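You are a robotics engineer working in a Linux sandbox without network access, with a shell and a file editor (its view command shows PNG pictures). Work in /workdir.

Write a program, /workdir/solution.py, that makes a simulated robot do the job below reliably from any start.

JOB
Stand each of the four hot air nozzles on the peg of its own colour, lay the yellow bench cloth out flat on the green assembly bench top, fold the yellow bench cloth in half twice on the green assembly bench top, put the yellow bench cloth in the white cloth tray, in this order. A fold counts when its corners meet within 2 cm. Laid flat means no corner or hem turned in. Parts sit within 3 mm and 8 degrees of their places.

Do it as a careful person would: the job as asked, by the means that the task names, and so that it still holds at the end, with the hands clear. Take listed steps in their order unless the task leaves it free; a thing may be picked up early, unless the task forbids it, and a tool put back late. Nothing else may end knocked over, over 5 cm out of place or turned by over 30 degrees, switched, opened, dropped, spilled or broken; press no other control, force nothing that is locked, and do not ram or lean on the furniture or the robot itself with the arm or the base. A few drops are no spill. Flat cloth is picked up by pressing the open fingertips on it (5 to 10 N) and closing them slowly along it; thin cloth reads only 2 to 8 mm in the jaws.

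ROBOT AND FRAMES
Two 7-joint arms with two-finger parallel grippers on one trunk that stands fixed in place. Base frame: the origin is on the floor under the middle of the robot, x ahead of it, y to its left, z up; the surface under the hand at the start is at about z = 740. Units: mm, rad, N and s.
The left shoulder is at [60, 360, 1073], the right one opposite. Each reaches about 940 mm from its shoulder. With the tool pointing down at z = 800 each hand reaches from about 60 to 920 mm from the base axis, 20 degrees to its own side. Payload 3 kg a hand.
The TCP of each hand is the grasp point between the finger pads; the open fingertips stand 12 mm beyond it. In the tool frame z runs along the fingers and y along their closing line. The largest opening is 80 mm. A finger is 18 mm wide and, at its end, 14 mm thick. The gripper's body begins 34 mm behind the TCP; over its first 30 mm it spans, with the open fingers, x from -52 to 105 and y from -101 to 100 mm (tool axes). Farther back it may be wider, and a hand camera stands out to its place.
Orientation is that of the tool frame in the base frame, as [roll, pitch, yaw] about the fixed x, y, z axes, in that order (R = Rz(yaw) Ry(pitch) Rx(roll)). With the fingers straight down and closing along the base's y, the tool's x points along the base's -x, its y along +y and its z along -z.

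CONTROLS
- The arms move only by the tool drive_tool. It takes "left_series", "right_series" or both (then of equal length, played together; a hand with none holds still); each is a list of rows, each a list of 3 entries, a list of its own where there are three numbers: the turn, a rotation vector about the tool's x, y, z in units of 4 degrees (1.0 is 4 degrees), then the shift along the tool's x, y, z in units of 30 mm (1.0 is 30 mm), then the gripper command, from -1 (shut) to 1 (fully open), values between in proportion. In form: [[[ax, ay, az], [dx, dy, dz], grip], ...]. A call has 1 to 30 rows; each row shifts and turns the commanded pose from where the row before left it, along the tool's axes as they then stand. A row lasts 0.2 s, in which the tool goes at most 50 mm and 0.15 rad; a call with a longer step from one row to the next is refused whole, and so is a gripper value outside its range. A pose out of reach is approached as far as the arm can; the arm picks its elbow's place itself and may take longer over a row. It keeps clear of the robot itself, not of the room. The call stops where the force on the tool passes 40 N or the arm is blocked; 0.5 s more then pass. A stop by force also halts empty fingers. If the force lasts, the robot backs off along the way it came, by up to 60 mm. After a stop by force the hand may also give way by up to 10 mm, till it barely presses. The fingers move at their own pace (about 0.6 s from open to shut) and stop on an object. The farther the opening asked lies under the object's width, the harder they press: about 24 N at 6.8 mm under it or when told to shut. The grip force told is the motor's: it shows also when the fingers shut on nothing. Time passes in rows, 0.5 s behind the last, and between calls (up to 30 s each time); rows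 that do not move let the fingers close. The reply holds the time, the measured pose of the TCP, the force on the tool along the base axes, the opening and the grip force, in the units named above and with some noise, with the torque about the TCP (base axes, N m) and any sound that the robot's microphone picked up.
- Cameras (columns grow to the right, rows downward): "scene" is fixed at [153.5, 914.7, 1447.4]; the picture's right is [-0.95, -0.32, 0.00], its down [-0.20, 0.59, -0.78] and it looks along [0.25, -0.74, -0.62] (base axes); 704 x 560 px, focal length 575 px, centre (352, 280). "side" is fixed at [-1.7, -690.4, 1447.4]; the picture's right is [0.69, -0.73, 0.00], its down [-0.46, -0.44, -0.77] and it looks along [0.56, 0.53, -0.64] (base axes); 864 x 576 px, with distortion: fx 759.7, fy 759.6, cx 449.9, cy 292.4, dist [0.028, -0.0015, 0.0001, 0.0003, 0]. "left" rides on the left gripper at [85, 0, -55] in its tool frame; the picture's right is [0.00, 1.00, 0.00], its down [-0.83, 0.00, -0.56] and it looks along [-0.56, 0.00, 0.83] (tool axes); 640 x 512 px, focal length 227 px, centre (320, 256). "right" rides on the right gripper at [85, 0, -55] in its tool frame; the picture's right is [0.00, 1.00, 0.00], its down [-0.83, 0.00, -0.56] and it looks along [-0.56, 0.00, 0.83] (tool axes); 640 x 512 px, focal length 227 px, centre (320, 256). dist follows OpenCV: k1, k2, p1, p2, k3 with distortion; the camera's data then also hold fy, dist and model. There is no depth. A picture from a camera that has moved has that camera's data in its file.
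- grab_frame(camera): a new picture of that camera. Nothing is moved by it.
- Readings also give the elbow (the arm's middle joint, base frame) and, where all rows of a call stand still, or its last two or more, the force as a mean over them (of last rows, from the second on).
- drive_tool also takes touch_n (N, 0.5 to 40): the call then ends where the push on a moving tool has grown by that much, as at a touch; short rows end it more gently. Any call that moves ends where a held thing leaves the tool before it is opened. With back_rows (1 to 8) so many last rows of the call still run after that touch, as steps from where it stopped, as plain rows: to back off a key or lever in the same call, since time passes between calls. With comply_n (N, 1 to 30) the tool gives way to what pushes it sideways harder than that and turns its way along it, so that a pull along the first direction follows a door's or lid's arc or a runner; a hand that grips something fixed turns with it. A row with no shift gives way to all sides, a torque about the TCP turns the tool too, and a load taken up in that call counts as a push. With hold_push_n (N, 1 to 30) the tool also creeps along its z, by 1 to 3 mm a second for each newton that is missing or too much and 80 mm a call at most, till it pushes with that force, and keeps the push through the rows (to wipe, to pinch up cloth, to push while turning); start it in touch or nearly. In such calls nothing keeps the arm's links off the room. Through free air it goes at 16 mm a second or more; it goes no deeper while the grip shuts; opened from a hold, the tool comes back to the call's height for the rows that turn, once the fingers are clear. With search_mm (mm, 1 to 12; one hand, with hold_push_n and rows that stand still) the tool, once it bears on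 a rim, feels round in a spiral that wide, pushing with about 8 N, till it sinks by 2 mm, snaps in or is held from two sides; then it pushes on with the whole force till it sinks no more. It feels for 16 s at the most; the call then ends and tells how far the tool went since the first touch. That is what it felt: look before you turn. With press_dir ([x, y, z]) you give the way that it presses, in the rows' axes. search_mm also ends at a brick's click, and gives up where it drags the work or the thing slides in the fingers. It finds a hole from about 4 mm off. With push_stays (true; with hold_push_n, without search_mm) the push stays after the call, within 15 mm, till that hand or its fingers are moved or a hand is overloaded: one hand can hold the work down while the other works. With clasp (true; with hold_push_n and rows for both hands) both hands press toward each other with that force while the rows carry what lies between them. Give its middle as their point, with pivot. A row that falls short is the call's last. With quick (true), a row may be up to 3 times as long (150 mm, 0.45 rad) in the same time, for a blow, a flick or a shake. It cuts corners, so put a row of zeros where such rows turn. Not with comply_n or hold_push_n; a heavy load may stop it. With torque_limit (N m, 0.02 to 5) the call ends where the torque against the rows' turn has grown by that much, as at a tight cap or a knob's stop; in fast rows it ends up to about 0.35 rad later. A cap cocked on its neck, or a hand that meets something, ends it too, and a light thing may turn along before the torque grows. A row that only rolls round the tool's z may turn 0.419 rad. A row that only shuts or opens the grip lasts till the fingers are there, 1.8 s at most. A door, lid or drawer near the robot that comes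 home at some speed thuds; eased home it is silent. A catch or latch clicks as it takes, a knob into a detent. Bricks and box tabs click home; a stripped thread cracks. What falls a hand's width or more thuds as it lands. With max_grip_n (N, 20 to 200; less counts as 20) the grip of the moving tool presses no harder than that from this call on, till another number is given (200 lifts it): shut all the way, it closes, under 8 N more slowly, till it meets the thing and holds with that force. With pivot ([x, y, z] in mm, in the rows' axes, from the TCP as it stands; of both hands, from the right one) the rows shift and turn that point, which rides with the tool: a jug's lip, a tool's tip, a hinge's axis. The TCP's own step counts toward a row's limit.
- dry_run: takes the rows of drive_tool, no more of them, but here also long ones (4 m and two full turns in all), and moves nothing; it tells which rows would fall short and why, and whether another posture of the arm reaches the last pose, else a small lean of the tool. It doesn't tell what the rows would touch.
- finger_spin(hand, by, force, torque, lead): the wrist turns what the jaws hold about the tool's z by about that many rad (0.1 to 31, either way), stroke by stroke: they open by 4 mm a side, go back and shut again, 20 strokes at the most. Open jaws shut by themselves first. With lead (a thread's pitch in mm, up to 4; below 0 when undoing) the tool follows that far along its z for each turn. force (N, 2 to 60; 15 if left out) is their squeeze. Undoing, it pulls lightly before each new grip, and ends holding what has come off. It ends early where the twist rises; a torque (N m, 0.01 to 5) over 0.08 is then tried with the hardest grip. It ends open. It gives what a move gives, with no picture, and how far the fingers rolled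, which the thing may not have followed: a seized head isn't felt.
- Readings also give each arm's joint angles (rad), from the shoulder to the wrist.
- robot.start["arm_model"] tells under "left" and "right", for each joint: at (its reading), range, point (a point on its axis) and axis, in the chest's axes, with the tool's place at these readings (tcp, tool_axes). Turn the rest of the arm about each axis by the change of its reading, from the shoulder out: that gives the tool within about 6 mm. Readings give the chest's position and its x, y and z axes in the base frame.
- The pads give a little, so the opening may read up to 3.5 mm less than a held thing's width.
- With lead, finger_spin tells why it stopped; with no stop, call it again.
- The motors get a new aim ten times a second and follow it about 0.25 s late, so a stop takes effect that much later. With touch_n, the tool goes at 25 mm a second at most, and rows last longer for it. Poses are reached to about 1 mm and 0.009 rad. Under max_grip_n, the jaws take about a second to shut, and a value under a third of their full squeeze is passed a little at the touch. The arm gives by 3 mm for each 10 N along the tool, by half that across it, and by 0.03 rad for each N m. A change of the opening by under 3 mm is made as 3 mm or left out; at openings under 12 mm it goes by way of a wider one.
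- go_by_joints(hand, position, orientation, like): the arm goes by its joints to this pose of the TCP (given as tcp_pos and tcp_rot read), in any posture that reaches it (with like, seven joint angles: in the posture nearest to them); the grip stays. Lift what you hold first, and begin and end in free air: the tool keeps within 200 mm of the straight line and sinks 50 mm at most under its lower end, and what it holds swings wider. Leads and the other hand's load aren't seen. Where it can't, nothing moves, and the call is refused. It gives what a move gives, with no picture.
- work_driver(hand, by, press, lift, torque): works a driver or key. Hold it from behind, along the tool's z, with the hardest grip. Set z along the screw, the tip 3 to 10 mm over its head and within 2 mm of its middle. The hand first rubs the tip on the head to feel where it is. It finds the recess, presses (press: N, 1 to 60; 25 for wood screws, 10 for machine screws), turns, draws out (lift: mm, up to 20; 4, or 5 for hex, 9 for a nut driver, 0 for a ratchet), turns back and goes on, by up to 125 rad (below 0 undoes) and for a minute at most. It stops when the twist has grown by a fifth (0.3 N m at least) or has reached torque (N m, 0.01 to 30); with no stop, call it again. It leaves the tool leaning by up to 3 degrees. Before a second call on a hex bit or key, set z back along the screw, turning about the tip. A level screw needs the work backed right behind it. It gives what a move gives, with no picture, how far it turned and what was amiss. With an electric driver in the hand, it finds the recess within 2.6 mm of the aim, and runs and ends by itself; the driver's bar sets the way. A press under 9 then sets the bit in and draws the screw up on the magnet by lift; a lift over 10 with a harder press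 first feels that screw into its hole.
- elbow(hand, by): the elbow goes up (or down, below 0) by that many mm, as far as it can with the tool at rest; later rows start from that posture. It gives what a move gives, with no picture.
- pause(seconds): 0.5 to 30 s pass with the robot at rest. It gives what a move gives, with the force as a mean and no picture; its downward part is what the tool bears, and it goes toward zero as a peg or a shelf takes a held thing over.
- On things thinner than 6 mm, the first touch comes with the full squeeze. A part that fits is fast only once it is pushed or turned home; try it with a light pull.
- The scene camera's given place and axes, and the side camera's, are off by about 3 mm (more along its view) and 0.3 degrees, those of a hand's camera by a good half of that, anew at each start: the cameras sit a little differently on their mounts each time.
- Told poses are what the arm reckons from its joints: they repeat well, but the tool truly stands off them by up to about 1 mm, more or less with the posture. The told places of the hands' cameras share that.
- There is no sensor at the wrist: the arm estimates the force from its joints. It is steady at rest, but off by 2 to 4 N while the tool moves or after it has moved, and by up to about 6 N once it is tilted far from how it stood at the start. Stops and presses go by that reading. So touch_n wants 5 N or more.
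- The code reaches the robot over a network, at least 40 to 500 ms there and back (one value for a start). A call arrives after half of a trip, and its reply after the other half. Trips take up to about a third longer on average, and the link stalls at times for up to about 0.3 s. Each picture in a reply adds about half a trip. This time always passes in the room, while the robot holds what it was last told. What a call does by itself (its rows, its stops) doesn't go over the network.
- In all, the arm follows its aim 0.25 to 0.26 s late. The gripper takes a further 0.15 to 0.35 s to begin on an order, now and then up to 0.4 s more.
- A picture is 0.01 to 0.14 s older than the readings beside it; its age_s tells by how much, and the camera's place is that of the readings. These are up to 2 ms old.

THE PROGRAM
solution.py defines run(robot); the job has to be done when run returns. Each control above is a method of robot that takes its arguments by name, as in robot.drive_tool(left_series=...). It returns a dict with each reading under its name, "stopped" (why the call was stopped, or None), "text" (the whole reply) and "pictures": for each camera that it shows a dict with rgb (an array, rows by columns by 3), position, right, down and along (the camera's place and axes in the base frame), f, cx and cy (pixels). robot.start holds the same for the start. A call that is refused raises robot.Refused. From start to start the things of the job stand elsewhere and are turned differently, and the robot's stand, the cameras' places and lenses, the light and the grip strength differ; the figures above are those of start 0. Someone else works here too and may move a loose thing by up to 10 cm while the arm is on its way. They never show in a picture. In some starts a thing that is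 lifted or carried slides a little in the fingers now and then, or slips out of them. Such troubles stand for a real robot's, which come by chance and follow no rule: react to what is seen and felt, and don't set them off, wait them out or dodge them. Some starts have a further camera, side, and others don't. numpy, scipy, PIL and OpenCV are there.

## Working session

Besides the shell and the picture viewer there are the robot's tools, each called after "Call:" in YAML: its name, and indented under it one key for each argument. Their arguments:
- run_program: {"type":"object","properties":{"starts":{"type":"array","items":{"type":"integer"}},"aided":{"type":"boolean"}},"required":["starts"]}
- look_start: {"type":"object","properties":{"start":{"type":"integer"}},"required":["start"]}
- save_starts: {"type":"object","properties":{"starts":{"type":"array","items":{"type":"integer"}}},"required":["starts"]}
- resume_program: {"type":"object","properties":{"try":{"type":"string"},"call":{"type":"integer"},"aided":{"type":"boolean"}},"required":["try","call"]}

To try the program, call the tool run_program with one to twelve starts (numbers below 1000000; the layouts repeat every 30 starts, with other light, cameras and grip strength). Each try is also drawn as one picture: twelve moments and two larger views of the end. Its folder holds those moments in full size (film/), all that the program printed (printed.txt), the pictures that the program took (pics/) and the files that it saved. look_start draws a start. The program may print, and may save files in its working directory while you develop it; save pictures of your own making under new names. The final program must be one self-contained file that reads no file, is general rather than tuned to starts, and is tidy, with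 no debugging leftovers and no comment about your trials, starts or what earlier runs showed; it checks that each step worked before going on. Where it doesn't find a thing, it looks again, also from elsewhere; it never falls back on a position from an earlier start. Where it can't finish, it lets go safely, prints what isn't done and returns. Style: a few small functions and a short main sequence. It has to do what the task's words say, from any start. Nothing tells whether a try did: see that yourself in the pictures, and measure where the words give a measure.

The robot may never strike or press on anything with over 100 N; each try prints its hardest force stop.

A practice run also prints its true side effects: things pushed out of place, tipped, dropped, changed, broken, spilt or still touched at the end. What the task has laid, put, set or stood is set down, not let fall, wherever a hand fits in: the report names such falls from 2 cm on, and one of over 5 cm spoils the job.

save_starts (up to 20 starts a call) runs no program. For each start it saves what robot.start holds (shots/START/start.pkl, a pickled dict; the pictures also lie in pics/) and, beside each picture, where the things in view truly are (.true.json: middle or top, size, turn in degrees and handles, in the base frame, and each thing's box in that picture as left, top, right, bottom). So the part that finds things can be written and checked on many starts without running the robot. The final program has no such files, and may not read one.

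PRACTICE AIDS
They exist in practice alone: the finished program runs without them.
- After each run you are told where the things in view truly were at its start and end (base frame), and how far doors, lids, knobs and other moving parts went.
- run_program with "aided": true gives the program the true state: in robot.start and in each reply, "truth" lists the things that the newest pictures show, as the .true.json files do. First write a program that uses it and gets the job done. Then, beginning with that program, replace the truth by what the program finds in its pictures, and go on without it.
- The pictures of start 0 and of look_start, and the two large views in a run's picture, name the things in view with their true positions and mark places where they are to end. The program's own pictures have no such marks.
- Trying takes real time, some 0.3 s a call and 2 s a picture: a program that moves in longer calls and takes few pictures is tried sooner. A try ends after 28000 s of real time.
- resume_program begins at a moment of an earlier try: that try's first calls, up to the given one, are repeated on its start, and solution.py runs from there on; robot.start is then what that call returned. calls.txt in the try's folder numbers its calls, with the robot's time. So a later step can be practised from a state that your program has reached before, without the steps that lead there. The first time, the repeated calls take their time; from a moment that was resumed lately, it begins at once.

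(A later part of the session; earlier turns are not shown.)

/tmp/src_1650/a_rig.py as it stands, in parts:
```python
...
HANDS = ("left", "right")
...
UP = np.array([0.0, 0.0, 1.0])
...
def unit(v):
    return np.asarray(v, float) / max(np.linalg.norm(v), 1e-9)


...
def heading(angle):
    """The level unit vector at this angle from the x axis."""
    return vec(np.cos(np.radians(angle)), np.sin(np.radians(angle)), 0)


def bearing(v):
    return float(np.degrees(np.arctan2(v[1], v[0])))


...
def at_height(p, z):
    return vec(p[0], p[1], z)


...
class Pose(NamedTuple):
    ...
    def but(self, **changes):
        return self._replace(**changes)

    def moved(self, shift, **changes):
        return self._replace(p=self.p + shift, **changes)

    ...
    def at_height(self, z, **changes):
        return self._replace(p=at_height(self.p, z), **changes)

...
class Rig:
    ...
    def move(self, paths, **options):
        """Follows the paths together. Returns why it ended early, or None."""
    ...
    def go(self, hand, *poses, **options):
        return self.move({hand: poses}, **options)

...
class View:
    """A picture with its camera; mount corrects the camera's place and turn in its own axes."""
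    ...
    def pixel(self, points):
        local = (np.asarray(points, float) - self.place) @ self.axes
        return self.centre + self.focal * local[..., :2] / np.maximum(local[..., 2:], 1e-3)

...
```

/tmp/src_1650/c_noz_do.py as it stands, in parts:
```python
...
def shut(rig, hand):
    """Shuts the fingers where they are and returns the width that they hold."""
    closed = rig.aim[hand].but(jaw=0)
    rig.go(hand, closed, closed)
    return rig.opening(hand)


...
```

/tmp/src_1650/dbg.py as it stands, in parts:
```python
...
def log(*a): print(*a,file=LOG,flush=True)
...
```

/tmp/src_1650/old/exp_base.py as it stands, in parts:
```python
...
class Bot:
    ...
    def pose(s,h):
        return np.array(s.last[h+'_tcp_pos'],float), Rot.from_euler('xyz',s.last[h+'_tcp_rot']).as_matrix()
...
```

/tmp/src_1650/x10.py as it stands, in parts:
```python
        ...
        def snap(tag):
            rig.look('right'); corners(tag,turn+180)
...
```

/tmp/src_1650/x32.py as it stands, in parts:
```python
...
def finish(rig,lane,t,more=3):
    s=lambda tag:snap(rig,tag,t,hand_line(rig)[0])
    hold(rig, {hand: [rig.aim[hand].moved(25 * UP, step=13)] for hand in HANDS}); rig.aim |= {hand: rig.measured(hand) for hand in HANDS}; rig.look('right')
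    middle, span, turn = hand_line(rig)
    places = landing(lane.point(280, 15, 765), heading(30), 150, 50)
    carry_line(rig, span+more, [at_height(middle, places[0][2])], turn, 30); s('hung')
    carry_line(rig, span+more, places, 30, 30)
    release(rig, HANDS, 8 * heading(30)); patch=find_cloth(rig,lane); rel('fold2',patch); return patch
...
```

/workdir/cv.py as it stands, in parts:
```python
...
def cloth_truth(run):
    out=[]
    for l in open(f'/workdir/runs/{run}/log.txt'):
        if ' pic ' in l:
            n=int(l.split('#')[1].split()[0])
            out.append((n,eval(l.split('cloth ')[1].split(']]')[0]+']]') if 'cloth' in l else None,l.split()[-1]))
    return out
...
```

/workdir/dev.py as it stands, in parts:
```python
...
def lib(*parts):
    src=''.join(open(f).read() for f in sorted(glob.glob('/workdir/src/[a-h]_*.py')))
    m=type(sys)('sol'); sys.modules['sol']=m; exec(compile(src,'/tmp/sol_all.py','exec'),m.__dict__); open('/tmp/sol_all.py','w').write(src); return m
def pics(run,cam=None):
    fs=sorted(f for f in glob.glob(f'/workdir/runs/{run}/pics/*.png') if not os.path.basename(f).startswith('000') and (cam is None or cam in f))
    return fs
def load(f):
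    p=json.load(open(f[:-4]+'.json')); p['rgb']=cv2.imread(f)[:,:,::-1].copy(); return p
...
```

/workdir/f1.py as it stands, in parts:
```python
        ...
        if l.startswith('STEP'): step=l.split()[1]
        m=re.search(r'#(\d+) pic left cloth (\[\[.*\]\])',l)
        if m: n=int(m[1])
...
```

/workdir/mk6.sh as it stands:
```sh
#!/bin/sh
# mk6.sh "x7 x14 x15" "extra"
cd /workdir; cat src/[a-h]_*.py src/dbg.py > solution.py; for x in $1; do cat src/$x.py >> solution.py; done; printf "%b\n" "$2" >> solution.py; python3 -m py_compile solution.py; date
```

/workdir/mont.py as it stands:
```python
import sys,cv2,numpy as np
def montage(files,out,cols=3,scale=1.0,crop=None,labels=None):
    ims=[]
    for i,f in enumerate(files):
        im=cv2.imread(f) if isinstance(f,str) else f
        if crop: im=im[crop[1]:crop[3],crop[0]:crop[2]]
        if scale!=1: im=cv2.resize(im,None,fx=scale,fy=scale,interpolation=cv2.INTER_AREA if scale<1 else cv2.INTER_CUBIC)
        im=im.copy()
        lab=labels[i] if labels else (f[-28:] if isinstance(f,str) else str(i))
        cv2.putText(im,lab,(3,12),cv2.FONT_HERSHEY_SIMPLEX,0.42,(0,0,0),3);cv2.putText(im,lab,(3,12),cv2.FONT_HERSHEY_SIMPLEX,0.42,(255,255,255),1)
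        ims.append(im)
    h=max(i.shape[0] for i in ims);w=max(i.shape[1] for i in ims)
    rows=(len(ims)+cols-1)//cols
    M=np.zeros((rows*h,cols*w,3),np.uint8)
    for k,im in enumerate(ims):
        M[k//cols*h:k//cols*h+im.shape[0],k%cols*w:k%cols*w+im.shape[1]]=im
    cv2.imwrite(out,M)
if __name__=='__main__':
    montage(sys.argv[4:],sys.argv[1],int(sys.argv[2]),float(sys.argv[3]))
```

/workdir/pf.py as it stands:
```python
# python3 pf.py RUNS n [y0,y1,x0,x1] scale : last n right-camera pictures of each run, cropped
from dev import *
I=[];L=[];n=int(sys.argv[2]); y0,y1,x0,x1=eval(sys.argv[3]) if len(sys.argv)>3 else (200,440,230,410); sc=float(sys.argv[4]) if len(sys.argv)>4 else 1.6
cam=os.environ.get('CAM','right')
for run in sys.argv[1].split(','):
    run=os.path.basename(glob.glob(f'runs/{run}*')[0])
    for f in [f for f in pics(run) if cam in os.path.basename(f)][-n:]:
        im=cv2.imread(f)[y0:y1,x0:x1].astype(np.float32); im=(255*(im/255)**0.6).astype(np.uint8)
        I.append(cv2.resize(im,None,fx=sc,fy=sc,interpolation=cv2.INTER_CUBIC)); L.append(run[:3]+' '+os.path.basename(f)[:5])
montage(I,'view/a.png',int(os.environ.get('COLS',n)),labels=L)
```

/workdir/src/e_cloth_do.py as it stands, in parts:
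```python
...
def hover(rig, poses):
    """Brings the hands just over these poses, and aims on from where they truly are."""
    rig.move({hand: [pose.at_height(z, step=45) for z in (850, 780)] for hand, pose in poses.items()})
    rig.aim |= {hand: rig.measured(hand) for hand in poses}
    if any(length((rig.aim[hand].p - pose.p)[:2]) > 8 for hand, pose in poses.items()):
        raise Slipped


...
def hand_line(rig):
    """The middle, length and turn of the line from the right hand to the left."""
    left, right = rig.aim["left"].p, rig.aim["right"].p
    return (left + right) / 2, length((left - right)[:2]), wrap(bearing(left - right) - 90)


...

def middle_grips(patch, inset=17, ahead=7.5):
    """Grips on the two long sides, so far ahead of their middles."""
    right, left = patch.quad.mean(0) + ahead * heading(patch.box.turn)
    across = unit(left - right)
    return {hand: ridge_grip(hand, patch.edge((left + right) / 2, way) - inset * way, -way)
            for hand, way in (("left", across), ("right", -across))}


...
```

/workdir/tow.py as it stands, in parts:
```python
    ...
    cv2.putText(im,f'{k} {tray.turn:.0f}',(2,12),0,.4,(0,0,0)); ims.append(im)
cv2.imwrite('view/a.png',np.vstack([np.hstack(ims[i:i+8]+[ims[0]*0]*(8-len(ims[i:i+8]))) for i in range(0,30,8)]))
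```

```bash
cd /workdir && sed -i 's/inset=17, ahead=7.5/inset=17, ahead=0/' src/e_cloth_do.py; awk '/#1[5-9] |#2[0-9] |#3[0-3] /' runs/120_start20/log.txt | cut -c1-170 | sed 's/ q\[.*//' ; awk '/#9[1-9] |#10[0-7] /' runs/120_start20/log.txt | cut -c1-170 | sed 's/ q\[.*//'; awk '/#13[5-9] |#14[0-9] /' runs/120_start7/log.txt | cut -c1-170| sed 's/ q\[.*//'
```

```text
[  28] #15 t=23.3 drive  |l [470.6, 519.7, 999.8] F[0.4, -1.4, 1.3] o79.9
[  33] #16 t=27.0 drive  |r [487.0, 27.3, 780.9] F[1.2, -0.2, 1.2] o35.9
[  38] #17 t=28.4 drive  |r [488.4, 26.8, 760.8] F[-0.1, 0.8, 3.9] o35.9
[  58] #18 t=32.8 drive  |r [489.4, 26.9, 758.2] F[-1.5, -1.4, 7.2] o3.8
[  63] #19 t=33.7 drive  |r [490.0, 26.6, 781.4] F[-0.6, 0.7, 0.0] o3.5
[ 101] #20 t=40.3 drive  |r [521.4, 25.6, 1156.9] F[0.0, 0.6, 1.2] o3.5
[ 117] #21 t=44.0 drive  |r [822.2, -210.0, 900.0] F[-0.6, 0.8, 0.5] o3.5
[ 125] #22 t=46.8 drive  |l [541.9, 40.2, 1040.2] F[1.3, 0.6, 0.3] o79.9
[ 127] #23 pic left cloth [[640, -14, 742], [789, -200, 741], [840, -224, 891], [672, -97, 745]] 0.22
[ 139] #24 t=50.5 drive  |l [653.2, -44.8, 779.7] F[0.4, -0.4, 1.3] o35.9
[ 143] #25 t=51.9 drive  |l [652.5, -43.3, 760.0] F[0.8, -0.5, 1.6] o35.9
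[ 158] #26 t=55.9 drive  |l [654.3, -45.2, 756.1] F[-1.3, -1.7, 6.6] o0.0
[ 162] #27 t=57.2 drive  |l [653.9, -43.7, 755.9] F[1.1, 1.6, 6.6] o35.6
[ 177] #28 t=61.8 drive  |l [653.9, -44.6, 756.2] F[-1.6, 0.0, 5.1] o0.0
[ 181] #29 t=63.0 drive  |l [653.7, -43.5, 755.7] F[0.3, 2.1, 5.4] o35.6
[ 194] #30 t=67.0 drive  |l [654.4, -46.1, 755.8] F[-2.7, -2.1, 9.4] o0.0
[ 198] #31 t=68.1 drive  |l [655.0, -42.8, 755.5] F[0.9, 3.9, 11.1] o35.1
[ 207] #32 t=71.1 drive  |l [654.0, -45.5, 755.8] F[-1.6, 0.4, 6.9] o0.0
[ 210] #33 t=72.3 drive  |l [653.3, -43.3, 755.8] F[0.6, 2.5, 7.1] o35.4
[ 720] #91 t=231.1 drive  |l [701.3, 190.4, 1050.0] F[0.1, -0.3, 0.9] o2.4
[ 724] #92 t=232.6 drive TOUCH row 4 ( |l [701.5, 201.1, 1050.2] F[0.6, -2.3, 1.9] o2.4
[ 735] #93 t=235.8 drive  |l [440.8, 200.0, 794.9] F[1.6, -2.0, 0.8] o2.4
[ 738] #94 t=236.5 drive  |l [440.8, 197.4, 770.2] F[0.4, -0.7, 2.4] o2.4
[ 744] #95 t=238.9 drive  |l [440.8, 197.6, 870.3] F[1.1, -0.1, 0.1] o39.4
[ 750] #96 t=241.0 drive  |l [601.1, 81.3, 1058.8] F[-0.2, -0.1, 0.6] o79.4
[ 752] #97 pic left cloth [[462, -184, 762], [427, -166, 816], [444, 217, 747], [690, 118, 742]] 0.55
[ 768] #98 t=246.6 drive  |l [652.2, 113.5, 779.5] F[-1.0, 0.5, 1.6] o35.4
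[ 772] #99 t=247.9 drive  |l [650.7, 111.5, 759.9] F[0.4, 0.5, 2.4] o35.4
[ 781] #100 t=251.1 drive  |l [650.9, 110.8, 753.7] F[0.3, 3.1, 7.2] o0.0
[ 787] #101 t=252.3 drive  |l [651.2, 110.7, 753.9] F[-0.5, 0.7, 7.2] o35.4
[ 811] #102 t=259.6 drive  |l [650.5, 110.5, 753.9] F[1.0, 1.4, 5.0] o0.0
[ 818] #103 t=260.8 drive  |l [651.1, 111.7, 754.0] F[0.0, 0.0, 4.6] o35.6
[ 841] #104 t=268.2 drive  |l [651.4, 111.2, 753.7] F[1.5, 1.8, 10.0] o0.0
[ 846] #105 t=269.4 drive  |l [651.9, 111.7, 753.7] F[-1.2, 1.9, 10.4] o34.8
[ 857] #106 t=273.5 drive  |l [650.9, 110.9, 754.1] F[1.2, 1.1, 6.4] o0.0
[ 859] #107 t=274.7 drive  |l [651.3, 111.6, 753.6] F[0.9, -0.1, 6.7] o35.4
[ 841] #135 t=382.5 drive  |l [702.3, 261.9, 1049.2] F[-0.2, -1.3, 0.2] o2.6
[ 852] #136 t=385.9 drive  |l [441.3, 257.5, 794.3] F[1.2, -0.8, 1.0] o2.6
[ 855] #137 t=387.1 drive  |l [441.6, 207.4, 770.9] F[-0.3, 2.8, 1.5] o2.6
[ 862] #138 t=389.7 drive  |l [441.4, 207.0, 870.0] F[0.6, 1.4, -0.6] o39.7
[ 868] #139 t=391.9 drive  |l [603.3, 93.0, 1059.7] F[-1.1, 1.8, 0.1] o79.5
[ 874] #140 t=394.2 go_by  |l [602.1, 93.2, 1060.2] F[-0.1, 1.1, -0.8] o79.5
[ 876] #141 pic left cloth [[594, -46, 753], [444, -205, 767], [652, 125, 741], [418, 252, 741]] 0.55
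[ 884] #142 t=397.4 drive  |l [563.2, -39.7, 780.4] F[-0.5, 1.8, 0.4] o35.7
[ 887] #143 t=399.1 drive  |l [562.9, -38.1, 759.8] F[-0.6, 1.4, 2.1] o35.7
[ 897] #144 t=402.9 drive  |l [562.4, -39.1, 754.8] F[-1.2, 3.2, 7.1] o0.0
[ 902] #145 t=404.2 drive  |l [563.6, -40.0, 754.7] F[-0.1, 0.7, 6.1] o35.7
[ 911] #146 t=407.5 drive  |l [562.2, -39.7, 754.9] F[0.4, 1.7, 3.2] o0.0
[ 916] #147 t=408.9 drive  |l [563.9, -39.4, 755.0] F[-0.2, -0.3, 3.9] o35.7
[ 937] #148 t=416.5 drive  |l [563.4, -39.4, 754.9] F[-0.4, 4.8, 9.6] o0.0
[ 941] #149 t=417.9 drive  |l [564.0, -40.4, 754.9] F[-0.3, 0.7, 6.2] o35.4
```

```bash
cd /workdir && grep -n "class Grip" -A6 /tmp/src_1520/e_cloth_do.py; grep -n "def ridge_grip" -A4 /tmp/src_1520/e_cloth_do.py; grep -n "def pinch" -A16 /tmp/src_1520/e_cloth_do.py; sed -n 1,40p dev.py; ls runs/120_start20/pics | grep png | head -20; ls runs/120_start7/pics | grep png | tail -4
```

```text
11:class Grip(NamedTuple):
12-    """Where a hand pinches, how it slides as it closes, and how hard it presses."""
13-    pose: Pose
14-    slide: np.ndarray
15-    push: float = 7.0
16-
17-
79:def ridge_grip(hand, place, direction, jaw=36, push=7):
80-    """A grip that raises a ridge in the top layer, running this way from the place."""
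81-    return Grip(Pose(at_height(place, TOUCH_Z), wrap(bearing(direction), OUTWARD[hand]), jaw=jaw), 2 * direction, push)
82-
83-
131:def pinch(rig, grips):
132-    """Presses open fingertips on the cloth, closes them along it and lifts what they have."""
133-    hover(rig, {hand: grip.pose for hand, grip in grips.items()})
134-    rig.move({hand: [grip.pose.at_height(760, step=8)] for hand, grip in grips.items()}, touch_n=12)
135-    rig.move({hand: [rig.aim[hand]] * 5 + [rig.aim[hand].moved(share * grip.slide, jaw=0) for share in (0.5, 1, 1)]
136-              for hand, grip in grips.items()}, hold_push_n=max(grip.push for grip in grips.values()))
137-    if max(map(rig.opening, grips)) > 6 or any(rig.aim[hand].jaw for hand in grips):
138-        rig.move({hand: [rig.aim[hand].moved(3 * UP, jaw=0)] * 5 for hand in grips})
139-    hold(rig, {hand: [rig.aim[hand].moved(25 * UP, step=13)] for hand in grips})
140-    rig.aim |= {hand: rig.measured(hand) for hand in grips}
141-
142-
143-def lift_off(pose, hand):
144-    return pose.moved(25 * UP, step=13), eased(Pose(pose.p + 100 * UP, pose.yaw, jaw=pose.jaw), hand)
145-
146-
147-def release(rig, hands, shift=np.zeros(3), jaw=40):
import glob,json,cv2,numpy as np,sys,os,importlib.util
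from mont import montage
def lib(*parts):
    src=''.join(open(f).read() for f in sorted(glob.glob('/workdir/src/[a-h]_*.py')))
    m=type(sys)('sol'); sys.modules['sol']=m; exec(compile(src,'/tmp/sol_all.py','exec'),m.__dict__); open('/tmp/sol_all.py','w').write(src); return m
def pics(run,cam=None):
    fs=sorted(f for f in glob.glob(f'/workdir/runs/{run}/pics/*.png') if not os.path.basename(f).startswith('000') and (cam is None or cam in f))
    return fs
def load(f):
    p=json.load(open(f[:-4]+'.json')); p['rgb']=cv2.imread(f)[:,:,::-1].copy(); return p
def truths(run):
    T={};out=[]
    for f in sorted(glob.glob(f'/workdir/runs/{run}/truth_*.json')):
        for t in json.load(open(f)): T[t['name']]=t
        out.append(dict(T))
    return out
000_left.png
000_right.png
000_scene.png
000_side.png
003_right.png
006_right.png
008_right.png
011_right.png
013_left.png
017_left.png
031_left.png
056_left.png
069_right.png
086_left.png
100_right.png
115_left.png
128_left.png
147_left.png
158_left.png
170_left.png
151_right.png
165_left.png
178_left.png
196_left.png
```

```bash
cd /workdir && cat > gp.py <<'E'
# python3 gp.py run:picN:x,y ... : rectified crop round a grip
from dev import *
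import re
S=lib(); I=[];L=[]
for a in sys.argv[1:]:
    run,n,xy=a.split(':'); x,y=map(float,xy.split(','))
    ns=[int(m[1]) for m in re.finditer(r'#(\d+) pic',open(f'runs/{run}/log.txt').read())]
    f=pics(run)[ns.index(int(n))]; v=S.View(load(f))
    g=np.moveaxis(np.indices((400,400)),0,-1)*0.6-120; P=np.concatenate([np.array([x,y])-g,np.full((400,400,1),742.)],-1)
    px=v.pixel(P).astype(np.float32); im=cv2.remap(v.rgb[...,::-1],px[...,0],px[...,1],cv2.INTER_CUBIC); cv2.circle(im,(200,200),4,(0,0,255),-1); I.append(im); L.append(a)
montage(I,'view/a.png',4,labels=L)
E
python3 gp.py 120_start20:23:653,-44 120_start20:97:651,111 120_start7:141:563,-39
```

```text
(no output)
```

View /workdir/view/a.png

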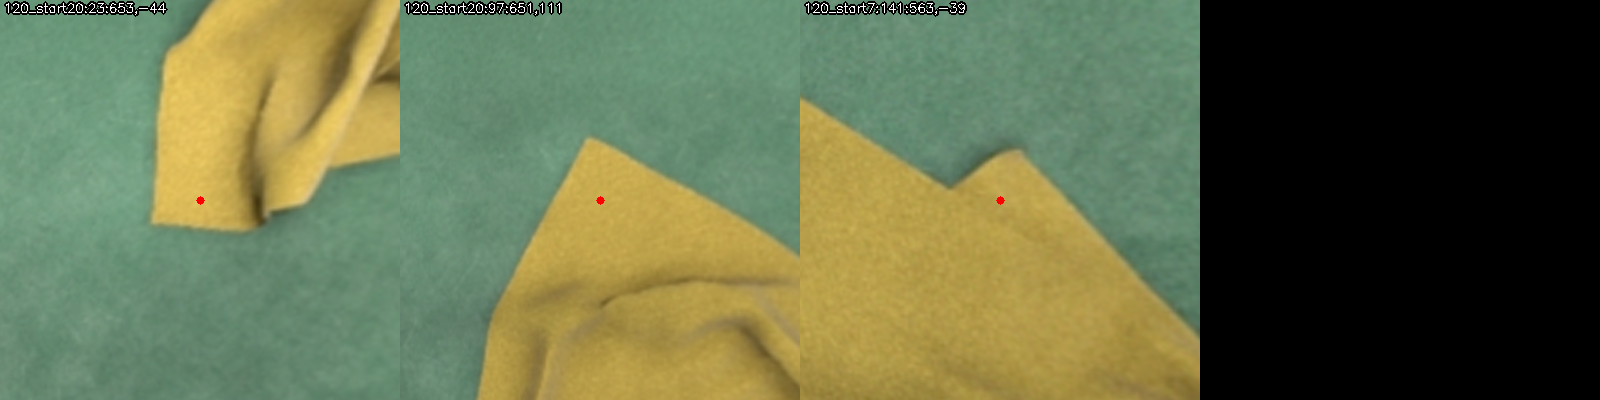

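```bash
cd /workdir && for d in runs/0[3-8]*_start* runs/111* runs/120*; do [ -f $d/log.txt ] || continue; a=$(grep -a 'NOTE p' $d/log.txt | grep -ao '[0-9]*:[0-9]*' | wc -l); z=$(grep -a 'NOTE p' $d/log.txt | grep -ao '[0-9]*:0\b' | wc -l); b=$(grep -a 'NOTE [lr][0-9]*\.[0-9]' $d/log.txt | sed 's/.*NOTE //' | tr '\n' ' '); [ $a -gt 3 -o -n "$b" ] && echo "${d#runs/} n=$a zero=$z $b" | cut -c1-260; done
```

```text
063_start10 n=16 zero=0 
063_start20 n=17 zero=1 
063_start22 n=11 zero=0 
063_start4 n=16 zero=1 
088_start16 n=17 zero=1 
088_start19 n=20 zero=3 
088_start3 n=20 zero=0 
088_start7 n=17 zero=1 
111_start36 n=0 zero=0 l2.5 r1.5 l2.2 r2.2 l2.2 r2.5 l2.8 r36.0******* r2.2** l35.5******* l2.0 r2.0 l2.5 
111_start40 n=0 zero=0 l2.7 r2.4 l2.4 r1.9* l2.4 r3.2 r2.4 r2.7 l2.4 r36.4******* l2.6 r1.9 l2.4 r2.6 
111_start42 n=0 zero=0 l4.5 r3.8 l2.4 r2.8 l2.4****** r2.4 l2.8 r2.4 l2.4 r35.0******* r35.3******* l5.9 r4.9 l2.4**** l2.4 r2.1** l2.8 
111_start54 n=0 zero=0 l2.0 r2.2 l3.4 r2.4 l1.5 r2.7 r2.4 l2.2** r36.3******* l2.4 r2.9 l2.5 r2.5 r2.4 l2.2****** 
120_start20 n=0 zero=0 r3.8 l35.4******* l3.8 r3.5* l4.1 r5.9 l2.4 l35.4******* r1.9 l2.7 l2.4 r2.7 l2.7 
120_start22 n=0 zero=0 l2.6 r2.6 r2.1 r1.8 l6.6* r2.2 l2.6 r2.2** l2.2 r3.8 l1.4 
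120_start3 n=0 zero=0 l3.2 r2.7 l3.5 r2.7 l1.9 r2.4 l1.6 r2.4 l2.2 r2.4 l2.2 l2.4 r1.9 l3.0 l1.9** 
120_start7 n=0 zero=0 l1.7 r2.3 l2.6 r7.0*** l2.6 r2.6** l1.7 l2.6 r2.6 l2.6 l35.7******* 
```

```bash
cd /workdir && for d in runs/06[4-9]_* runs/07?_* runs/08[0-7]_*; do echo "== ${d#runs/}: $(head -1 $d/printed.txt | cut -c1-150)"; grep -a '^gather\|^open\|^hung\|^got\|^shut\|^up' $d/printed.txt | cut -c1-130; grep -a 'meet' $d/printed.txt | tail -2 | sed 's/.*meet/   meet/' | head -1; done | head -150
```

```text
== 064_start22: at [[-144,-97,1],[152,-100,1],[150,-101,11],[-141,-105,6]] 80.0 80.0
hung [[-16,-99,43],[6,-99,43],[19,-101,47],[-24,-112,63]] 3.0 4.6
== 065_start22: {'z': 790, 'way': ((36, 0, 80, 10), (36, 0, 80, 10), (100, 0, 80, 12), (100, 80, 80, 30))}
hung [[-9,-99,39],[5,-96,41],[18,-99,45],[-18,-110,58]] 3.2 6.2
   meet [6, 14, 17, 17, 18, 21]
== 066_start22: {'z': 790, 'way': ((36, 0, 80, 10), (36, 0, 80, 10), (100, 0, 80, 12), (100, 80, 80, 30)), 'jaw': 62}
hung [[-22,-42,1],[66,-29,1],[21,-94,33],[-6,-99,46]] 2.2 10.2
   meet [9, 69, 92, 98, 101, 106]
== 067_start22: {'z': 785, 'roll': 35, 'x': 200, 'jaw': 46, 'way': ((14, 0, 30, 10), (14, 0, 30, 10), (70, 15, 30, 12), (70, 80, 30, 30))}
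hung [[-13,-46,1],[56,-37,1],[11,-97,38],[-10,-100,36]] 3.0 2.7
   meet [9, 28, 75, 82, 89, 94]
== 068_start22: {}
gathered [[-120,-99,1],[122,-100,1],[120,-99,11],[-115,-105,7]] 25.0 24.2
hung [[-6,-103,46],[5,-102,51],[18,-104,56],[-18,-109,61]] 3.0 4.5
   meet [10, 10, 15, 17, 18, 27]
== 069_start22: {'stop': 38, 'push': 28, 'rise': 11}
gathered [[-126,-98,1],[126,-99,1],[126,-99,12],[-122,-105,6]] 36.3 35.8
hung [[-8,-45,1],[42,-49,1],[8,-103,54],[-3,-103,48]] 3.0 2.6
   meet [29, 40, 66, 73, 82, 100]
== 070_start22: {'stop': 18, 'rise': 7}
gathered [[-118,-99,1],[124,-98,1],[122,-97,11],[-114,-104,6]] 16.5 16.3
hung [[-3,-102,49],[11,-100,53],[26,-99,58],[-16,-109,59]] 3.2 4.6
   meet [8, 11, 12, 16, 20, 24]
== 071_start22: {'z': 762, 'way': ((15, 25, 0, 12), (51, 25, 80, 10), (51, 25, 80, 10), (115, 25, 80, 12), (115, 100, 80, 30)), 'ahead': -3, 'x': 270}
hung [[-10,-101,50],[4,-100,51],[15,-100,54],[-19,-112,71]] 2.9 4.6
   meet [3, 12, 13, 14, 19, 20]
== 072_start22: {'z': 790, 'ahead': -7}
hung [[-16,-91,47],[-6,-100,47],[6,-101,51],[-23,-102,69]] 3.4 4.5
   meet [10, 11, 13, 15, 18, 22]
== 073_start22: {'ahead': 0} stow_b {}
hung [[-6,-107,55],[6,-102,54],[19,-103,58],[-19,-112,66]] 2.9 4.5
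hung [[-44,1,73],[-46,6,70],[-27,17,63],[-38,-12,72]] 4.2 80.0
   meet [3, 5, 7, 11, 12, 13]
== 074_start22: {'ahead': 2, 'inset': 13} stow_c {}
hung [[-8,-82,25],[13,-103,55],[27,-104,59],[-16,-107,59]] 3.4 3.7
hung [[-147,5,1],[-122,-38,2],[33,-37,72],[-9,-57,86]] 2.2 79.5
   meet [6, 9, 14, 37, 39, 44]
== 075_start22: {'ahead': 0, 'inset': 3} stow_b {'off': -28}
hung [[-12,-99,46],[7,-102,48],[20,-103,52],[-21,-112,67]] 2.6 4.2
hung [[-43,-24,68],[-20,-44,7],[-21,-40,1],[-37,-32,66]] 1.9 79.7
   meet [8, 8, 12, 13, 15, 21]
== 076_start22: {'ahead': 0.5, 'inset': 3, 'stop': 12, 'rise': 6} stow_b {'off': -10, 'drag': 25}
hung [[-5,-103,51],[6,-102,52],[20,-103,55],[-15,-115,69]] 2.6 4.3
hung [[-55,20,67],[19,-34,4],[29,-27,1],[-49,-2,63]] 1.9 80.0
   meet [3, 11, 12, 12, 14, 16]
== 077_start22: {'ahead': 2, 'inset': 5} stow_b {'off': 0, 'depth': 42}
hung [[-2,-83,20],[6,-103,52],[20,-103,56],[-12,-107,52]] 2.9 3.5
hung [[-62,7,70],[53,-30,1],[50,-24,1],[-36,13,65]] 2.2 80.0
   meet [9, 10, 19, 38, 42, 50]
== 078_start22: {'ahead': 1, 'inset': 6, 'push': 14, 'rise': 6} stow_b {'off': 20, 'depth': 42}
hung [[-20,-74,24],[10,-101,52],[24,-105,60],[-25,-105,61]] 2.9 3.5
hung [[-72,3,60],[15,3,7],[47,13,18],[-37,0,61]] 2.2 80.0
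   meet [6, 13, 17, 40, 45, 54]
== 079_start22: {'ahead': 2, 'inset': 6, 'stop': 27, 'rise': 8} stow_b {'off': 10, 'depth': 42}
hung [[-28,-23,1],[26,-48,1],[16,-103,54],[-23,-106,55]] 2.9 3.2
hung [[-86,33,106],[-55,48,109],[-42,5,48],[-49,-45,70]] 3.5 80.0
   meet [7, 29, 104, 106, 128, 130]
== 080_start22: {'ahead': -2, 'inset': 6, 'stop': 27, 'rise': 8} stow_b {'off': 25, 'depth': 38}
hung [[-15,-99,44],[2,-98,43],[14,-99,46],[-25,-110,66]] 2.9 4.0
hung [[-69,-13,69],[-69,-8,70],[-52,8,65],[-55,-26,66]] 5.0 79.8
   meet [3, 9, 12, 15, 20, 20]
== 081_start22: {'inset': 4}
open [[-149,-97,1],[147,-100,1],[145,-101,11],[-146,-104,6]] 80.0 80.0
gather [[-135,-98,1],[133,-101,1],[132,-100,12],[-132,-105,6]] 51.7 51.0
gather [[-124,-100,1],[121,-100,1],[120,-99,11],[-120,-106,7]] 25.0 25.0
shut [[-127,-95,1],[119,-101,1],[116,-99,12],[-118,-103,7]] 2.9 3.4
up [[-126,-94,1],[112,-102,1],[110,-100,12],[-114,-103,7]] 2.9 3.4
up [[-104,-90,1],[86,-103,1],[83,-102,11],[-89,-104,4]] 2.9 3.4
up [[-1,-85,22],[5,-102,54],[18,-102,56],[-16,-106,53]] 2.9 3.4
== 082_start22: {'ahead': -2, 'inset': 4}
open [[-145,-97,1],[151,-100,1],[149,-101,11],[-142,-104,6]] 80.0 80.0
gather [[-130,-99,1],[138,-100,1],[137,-101,11],[-127,-105,6]] 51.5 52.3
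gather [[-117,-100,1],[123,-101,1],[123,-100,11],[-114,-106,6]] 25.0 25.9
shut [[-117,-100,1],[121,-97,1],[118,-97,12],[-102,-110,6]] 2.9 4.0
up [[-112,-100,1],[116,-99,1],[112,-98,12],[-97,-109,6]] 2.9 4.0
up [[-86,-99,1],[89,-100,1],[86,-99,11],[-72,-110,4]] 2.9 4.0
up [[-7,-96,43],[6,-100,45],[18,-100,50],[-13,-107,62]] 2.9 4.0
== 083_start22: {'jaw': 42, 'stops': (30, 18, 8, 0)}
gather [[-142,-99,1],[144,-100,1],[142,-99,11],[-138,-105,6]] 28.6 29.0
gather [[-142,-97,1],[143,-99,1],[140,-99,11],[-134,-104,7]] 18.1 18.2
gather [[-142,-95,1],[142,-96,1],[134,-99,11],[-126,-105,7]] 8.2 8.6
gather [[-144,-94,1],[142,-95,1],[133,-98,11],[-127,-105,7]] 2.9 2.2
up [[-144,-94,1],[142,-95,1],[132,-98,10],[-127,-104,8]] 2.9 2.2
up [[-76,-35,1],[64,-42,1],[6,-97,23],[-7,-100,22]] 2.9 2.2
== 084_start22: {'jaw': 60, 'stops': (40, 20, 0), 'first': 810}
== 085_start22: {'jaw': 60, 'stops': (40, 20, 0), 'first': 815}
open [[-142,-69,1],[145,-70,1],[141,-67,12],[-138,-75,7]] 3.8 59.0
gather [[-143,-69,1],[139,-71,1],[135,-69,12],[-139,-74,7]] 3.8 39.7
gather [[-144,-69,1],[131,-74,1],[129,-71,11],[-141,-74,7]] 3.8 19.0
gather [[-145,-69,1],[125,-77,1],[123,-74,11],[-142,-74,7]] 3.8 0.0
up [[-145,-69,1],[122,-79,1],[120,-75,12],[-142,-74,7]] 3.8 0.0
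up [[-103,2,1],[89,9,1],[85,10,9],[-97,-4,5]] 3.8 0.0
== 086_start22: {'jaw': 60, 'stops': (40, 20, 0), 'first': 815, 'inset': 26, 'push': 14}
open [[-142,-80,1],[145,-81,1],[140,-78,12],[-138,-86,7]] 4.2 59.0
gather [[-133,-85,1],[140,-82,1],[135,-80,11],[-128,-90,7]] 4.2 40.2
gather [[-124,-87,1],[133,-85,1],[127,-84,11],[-116,-94,7]] 4.2 18.6
gather [[-124,-87,1],[132,-85,1],[127,-84,11],[-109,-95,8]] 4.2 4.8
up [[-120,-90,1],[130,-85,1],[124,-85,11],[-100,-98,7]] 4.2 3.7
up [[-19,-96,23],[10,-98,24],[21,-102,30],[-24,-104,60]] 4.2 3.7
== 087_start22: {'jaw': 76, 'stops': (50, 25, 0), 'first': 795, 'inset': 18, 'push': 14}
open [[-144,-85,1],[147,-87,1],[143,-86,12],[-140,-91,7]] 3.0 77.0
gather [[-131,-90,1],[135,-92,1],[130,-90,12],[-126,-97,8]] 3.0 48.5
gather [[-119,-98,1],[123,-98,1],[118,-95,12],[-110,-104,7]] 3.0 23.7
gather [[-113,-101,1],[118,-100,1],[113,-98,12],[-102,-107,7]] 3.0 6.7
up [[-113,-101,1],[116,-102,1],[111,-100,11],[-101,-109,7]] 3.0 6.1
up [[-8,-108,40],[2,-105,41],[18,-108,45],[-18,-116,60]] 3.0 6.1
```

```bash
cd /workdir && CAM=right COLS=6 python3 pf.py 081,082,083 6 260,400,230,410 1.45
```

```text
(no output)
```

View /workdir/view/a.png

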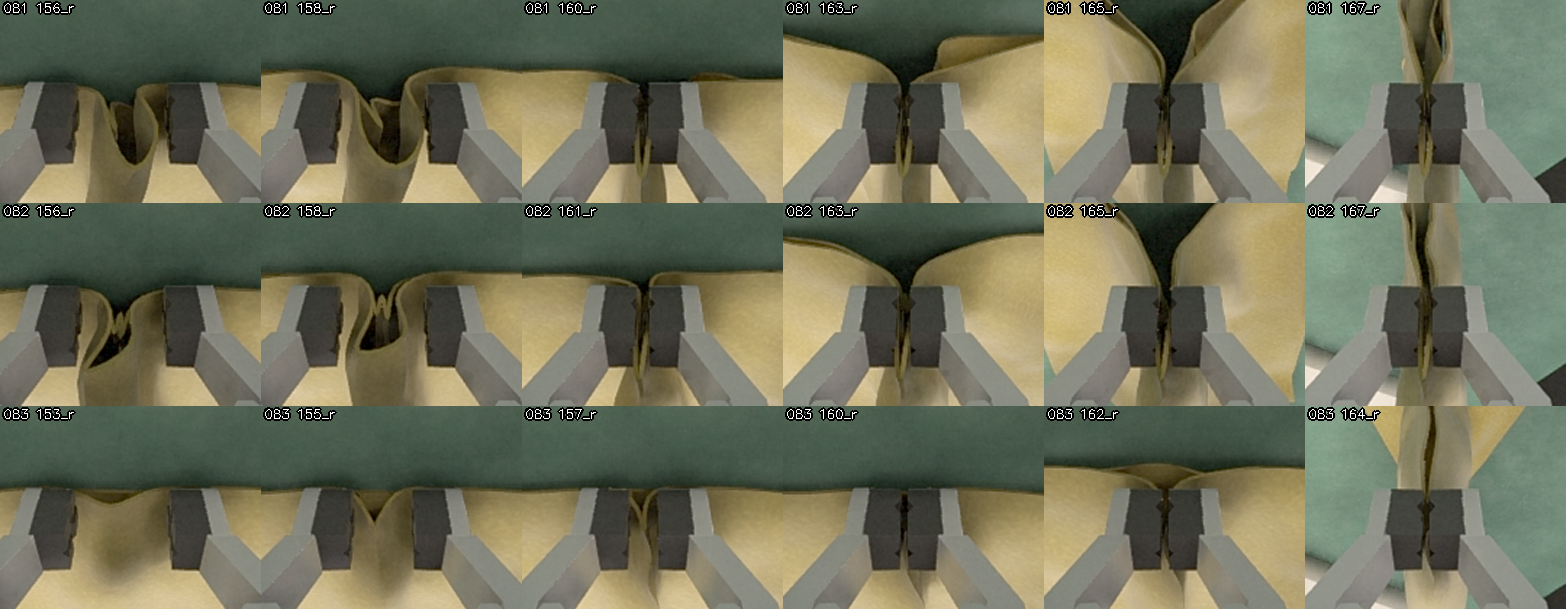

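```bash
cd /workdir && cat > src/x38.py <<'E'
def slowfold(rig,lane,patch,inset=8,jaw=72,lj=72,push=14,stops=(56,36,14),more=3,ahead=0,dj=3.2):
    G=middle_grips(patch,inset,ahead); l=middle_grips(patch,12,ahead)['left'].pose.but(jaw=lj); r=G['right'].pose.but(jaw=jaw); t=bearing(l.p-r.p)-90; m=(l.p+r.p)/2
    s=lambda tag:snap(rig,tag,t,m)
    hover(rig,{'left':l,'right':r}); rig.move({'left':[l.at_height(760,step=8)],'right':[r.at_height(760,step=8)]},touch_n=12)
    j=jaw; wig=0.02*heading(t+90)
    for stop in (*stops,0):
        js=list(np.arange(j-dj,max(stop,12)-0.1,-dj)) if stop else [0,0,0]; j=js[-1]
        rig.move({h:[rig.aim[h]]*4+[rig.aim[h].moved(i*wig,jaw=min(q,rig.aim[h].jaw)) for i,q in enumerate(js+js[-1:])] for h in HANDS},hold_push_n=push); s(f'j{j:.0f}')
    return finish(rig,lane,t,more)
E
rm -rf lock/*; ./mk6.sh "x7 x21 x32 x38" "V=[(slowfold,dict())]"
```

```text
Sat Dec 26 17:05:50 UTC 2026
```

Call:
resume_program:
  try: "088_start3"
  call: 94
  aided: true

```text
start 3: the program ran to its end; ended at 267 s after 19 calls; force stops 0; side effects: none; picture: runs/121_start3/film.png
truly, at the start (base frame, mm): fine nozzle middle [532.0, -395.0, 769.0], turned 90.0 degrees; small nozzle middle [430.0, -433.0, 751.0], turned 159.0 degrees; medium nozzle middle [526.0, -256.0, 769.0], turned -178.0 degrees; wide nozzle middle [398.0, -306.0, 752.0], turned 128.0 degrees; yellow bench cloth middle [518.0, 77.0, 763.0], its own corners [[576.0, 89.0, 741.0], [587.0, 11.0, 757.0], [440.0, 18.0, 742.0], [519.0, 198.0, 741.0]], 16% lying open; green assembly bench top top [700.0, 60.0, 740.0], turned -90.0 degrees; white cloth tray top [596.0, 397.0, 744.0], turned 88.0 degrees; nozzle rack middle [585.0, -300.0, 760.0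], turned -90.0 degrees; nozzle panel middle [535.0, -300.0, 744.0], turned -90.0 degrees; cloth tray middle [596.0, 397.0, 755.0], turned -92.0 degrees
truly, at the end (base frame, mm): fine nozzle middle [532.0, -395.0, 769.0], turned 90.0 degrees; small nozzle middle [430.0, -433.0, 751.0], turned 159.0 degrees; medium nozzle middle [526.0, -256.0, 769.0], turned -178.0 degrees; wide nozzle middle [398.0, -306.0, 752.0], turned 128.0 degrees; yellow bench cloth middle [613.0, 46.0, 744.0], its own corners [[567.0, -73.0, 741.0], [607.0, -71.0, 742.0], [615.0, -74.0, 741.0], [602.0, -76.0, 748.0]], 28% lying open; green assembly bench top top [700.0, 60.0, 740.0], turned -90.0 degrees; white cloth tray top [596.0, 397.0, 744.0], turned 88.0 degrees; nozzle panel middle [535.0, -300.0, 744.0], turned -90.0 degrees; nozzle rack middle [585.0, -300.0, 760.0], turned -90.0 degrees
slowfold {}
j56 [[-138,-95,1],[143,-100,3],[145,-102,8],[-134,-99,3]] 54.5 55.1
j37 [[-128,-96,1],[134,-99,3],[134,-102,7],[-125,-99,3]] 35.1 34.8
j14 [[-123,-96,1],[129,-99,3],[127,-103,6],[-112,-102,2]] 13.5 13.5
j0 [[-125,-93,1],[124,-100,3],[123,-102,7],[-107,-101,3]] 4.3 3.8
hung [[-6,-77,30],[3,-94,60],[11,-98,62],[-20,-97,65]] 3.8 3.8
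fold2 [215. 179. -64.] [[-27,14,1],[9,-2,2],[15,-8,1],[3,-4,8]] meet [9, 9, 15, 36, 40, 48]
```

```bash
cd /workdir; CAM=right COLS=6 python3 pf.py 121 6 260,400,230,410 1.45
```

```text
(no output)
```

View /workdir/view/a.png

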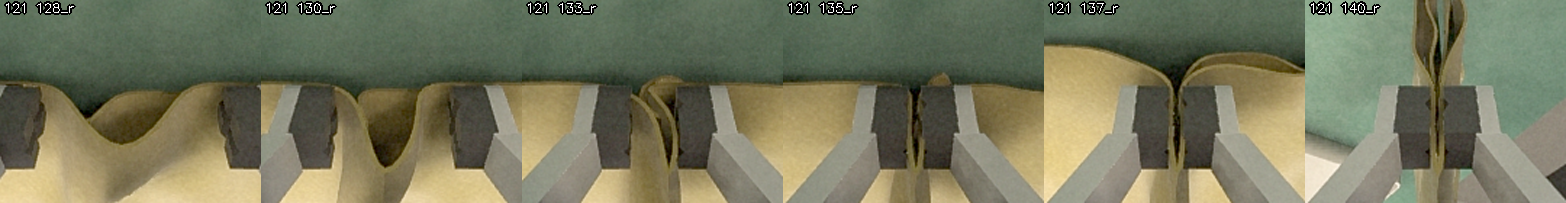

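```bash
cd /workdir && cat > src/x39.py <<'E'
def towfold(rig,lane,patch,inset=12,jaw=40,lj=40,push=10,lift=25,lead=6,v=5,jaws=(40,40,36.5,33,29,24,0,0),more=3,ahead=0):
    l=middle_grips(patch,12,ahead)['left'].pose.but(jaw=lj); r=middle_grips(patch,inset,ahead)['right'].pose.but(jaw=jaw); way=unit(l.p-r.p); t=bearing(way)-90; m=(l.p+r.p)/2
    s=lambda tag:snap(rig,tag,t,m)
    hover(rig,{'left':l,'right':r}); rig.move({'left':[l.at_height(760,step=8)],'right':[r.at_height(760,step=8)]},touch_n=12)
    rig.go('right',*[rig.aim['right']]*5,hold_push_n=push); shut(rig,'left'); 
    rig.go('left',rig.aim['left'].moved(lift*UP-lift**2/380*way,step=13)); s('left')
    a,b=rig.aim['left'],rig.aim['right']; n=len(jaws)-1
    rig.move({'left':[a.moved((v*min(i+1,n)+lead*min(1,(i+1)/2))*way) for i in range(n+1)],'right':[b.moved(v*min(i+1,n)*way,jaw=min(j,jaw)) for i,j in enumerate(jaws)]})
    print(rig.reading['left_force'],rig.reading['right_force'],hand_line(rig)[1]); s('got')
    rig.go('right',rig.aim['right'].moved(lift*UP,step=13))
    return finish(rig,lane,t,more-lead)
E
rm -rf lock/*; ./mk6.sh "x7 x21 x32 x39" "V=[(towfold,dict())]"
```

```text
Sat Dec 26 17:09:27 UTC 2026
```

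Call:
resume_program:
  try: "088_start3"
  call: 94
  aided: true

```text
start 3: the program ran to its end; ended at 264 s after 18 calls; force stops 0; side effects: none; picture: runs/122_start3/film.png
truly, at the start (base frame, mm): fine nozzle middle [532.0, -395.0, 769.0], turned 90.0 degrees; small nozzle middle [430.0, -433.0, 751.0], turned 159.0 degrees; medium nozzle middle [526.0, -256.0, 769.0], turned -178.0 degrees; wide nozzle middle [398.0, -306.0, 752.0], turned 128.0 degrees; yellow bench cloth middle [518.0, 77.0, 763.0], its own corners [[576.0, 89.0, 741.0], [587.0, 11.0, 757.0], [440.0, 18.0, 742.0], [519.0, 198.0, 741.0]], 16% lying open; green assembly bench top top [700.0, 60.0, 740.0], turned -90.0 degrees; white cloth tray top [596.0, 397.0, 744.0], turned 88.0 degrees; nozzle rack middle [585.0, -300.0, 760.0], turned -90.0 degrees; nozzle panel middle [535.0, -300.0, 744.0], turned -90.0 degrees; cloth tray middle [596.0, 397.0, 755.0], turned -92.0 degrees
truly, at the end (base frame, mm): fine nozzle middle [532.0, -395.0, 769.0], turned 90.0 degrees; small nozzle middle [430.0, -433.0, 751.0], turned 159.0 degrees; medium nozzle middle [526.0, -256.0, 769.0], turned -178.0 degrees; wide nozzle middle [398.0, -306.0, 752.0], turned 128.0 degrees; yellow bench cloth middle [564.0, 54.0, 751.0], its own corners [[491.0, -6.0, 741.0], [553.0, 109.0, 742.0], [599.0, -94.0, 741.0], [593.0, -87.0, 746.0]], 31% lying open; green assembly bench top top [700.0, 60.0, 740.0], turned -90.0 degrees; white cloth tray top [596.0, 397.0, 744.0], turned 88.0 degrees; nozzle panel middle [535.0, -300.0, 744.0], turned -90.0 degrees; nozzle rack middle [585.0, -300.0, 760.0], turned -90.0 degrees
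towfold {}
left [[-147,-93,1],[150,-94,4],[149,-93,8],[-144,-95,3]] 5.9 40.0
[-0.4, -2.7, 0.5] [1.9, 0.4, 7.0] 189.71677414403135
got [[-136,-76,1],[143,-73,5],[135,-70,8],[-123,-74,3]] 1.9 2.7
hung [[-72,-47,2],[77,-26,4],[1,-111,47],[-6,-108,50]] 1.9 2.7
fold2 [261. 191. -58.] [[-50,48,1],[64,112,2],[-6,-84,1],[-7,-75,6]] meet [10, 130, 131, 139, 200, 208]
```

```bash
cd /workdir; CAM=right COLS=4 python3 pf.py 122 4 240,440,220,420 1.8
```

```text
(no output)
```

View /workdir/view/a.png

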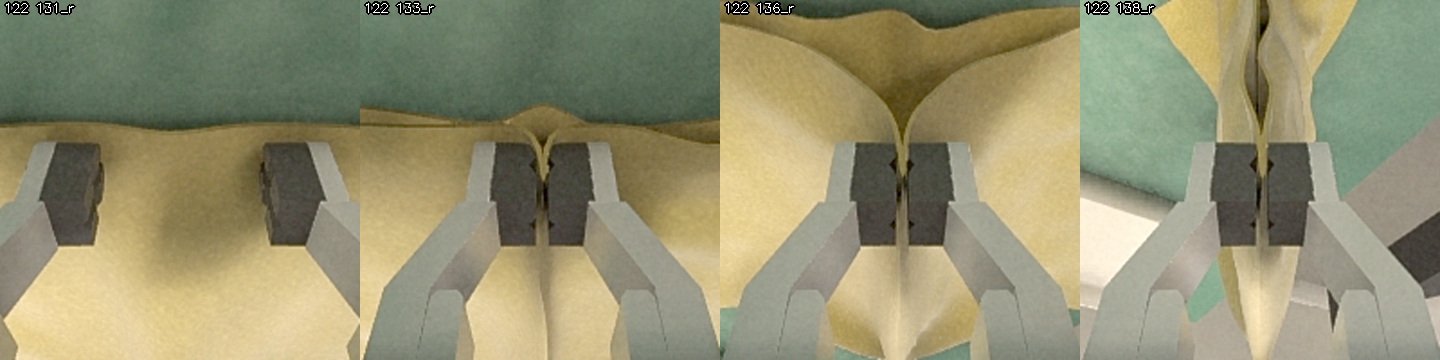

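```bash
cd /workdir && grep -v pic runs/122_start3/log.txt | sed 's/ q\[[^]]*\]//g' | cut -c1-200 | head -12
```

```text
[   8] #1 t=234.4 drive  |l [501.1, 124.8, 780.2] F[-0.9, -1.2, 0.8] o39.7 |r [592.4, -38.0, 780.1] F[0.1, 2.0, 0.3] o40.0 
[  12] #2 t=235.8 drive  |l [500.3, 123.4, 760.3] F[0.4, -1.1, 2.1] o39.7 |r [594.4, -37.1, 760.1] F[-0.1, 0.8, 0.9] o40.0 
[  17] #3 t=237.4 drive  |r [594.8, -37.1, 755.1] F[-2.1, -0.9, 9.9] o40.2 
[  50] #4 t=244.2 drive  |l [500.7, 122.6, 754.6] F[0.4, -1.4, 7.3] o6.2 
[  56] #5 t=245.1 drive  |l [500.6, 121.8, 777.3] F[0.3, -0.1, -1.0] o5.9 
[  70] #7 t=247.9 drive  |l [480.2, 156.9, 777.1] F[-0.4, -2.7, 0.5] o1.9 |r [578.4, -6.3, 755.1] F[1.9, 0.4, 7.0] o2.7 
[  76] #9 t=249.0 drive  |r [577.0, -7.0, 775.3] F[-0.7, 2.1, -0.3] o2.7 
[  80] #10 t=249.9 drive  |l [480.6, 156.8, 801.9] F[0.4, -0.1, -1.8] o1.9 |r [576.0, -6.9, 800.4] F[-0.3, 0.2, 0.4] o2.7 
[  89] #12 t=251.7 drive  |l [481.1, 156.2, 931.8] F[0.4, -0.1, -0.3] o1.9 |r [575.2, -5.6, 932.1] F[0.0, 1.4, 0.0] o2.7 
[ 105] #14 t=256.0 drive  |l [604.0, 143.9, 764.8] F[-1.2, -2.2, 1.7] o2.2 |r [696.9, -17.6, 765.4] F[-1.0, -0.2, 1.1] o2.7 
[ 111] #15 t=257.9 drive  |l [611.3, 149.3, 864.7] F[-0.4, -1.4, -0.9] o40.2 |r [704.2, -13.3, 865.2] F[0.8, 1.9, -0.3] o39.7 
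[ 115] #16 t=261.9 drive  |r [469.8, -518.3, 1001.2] F[0.9, 1.4, 0.8] o79.9 
```

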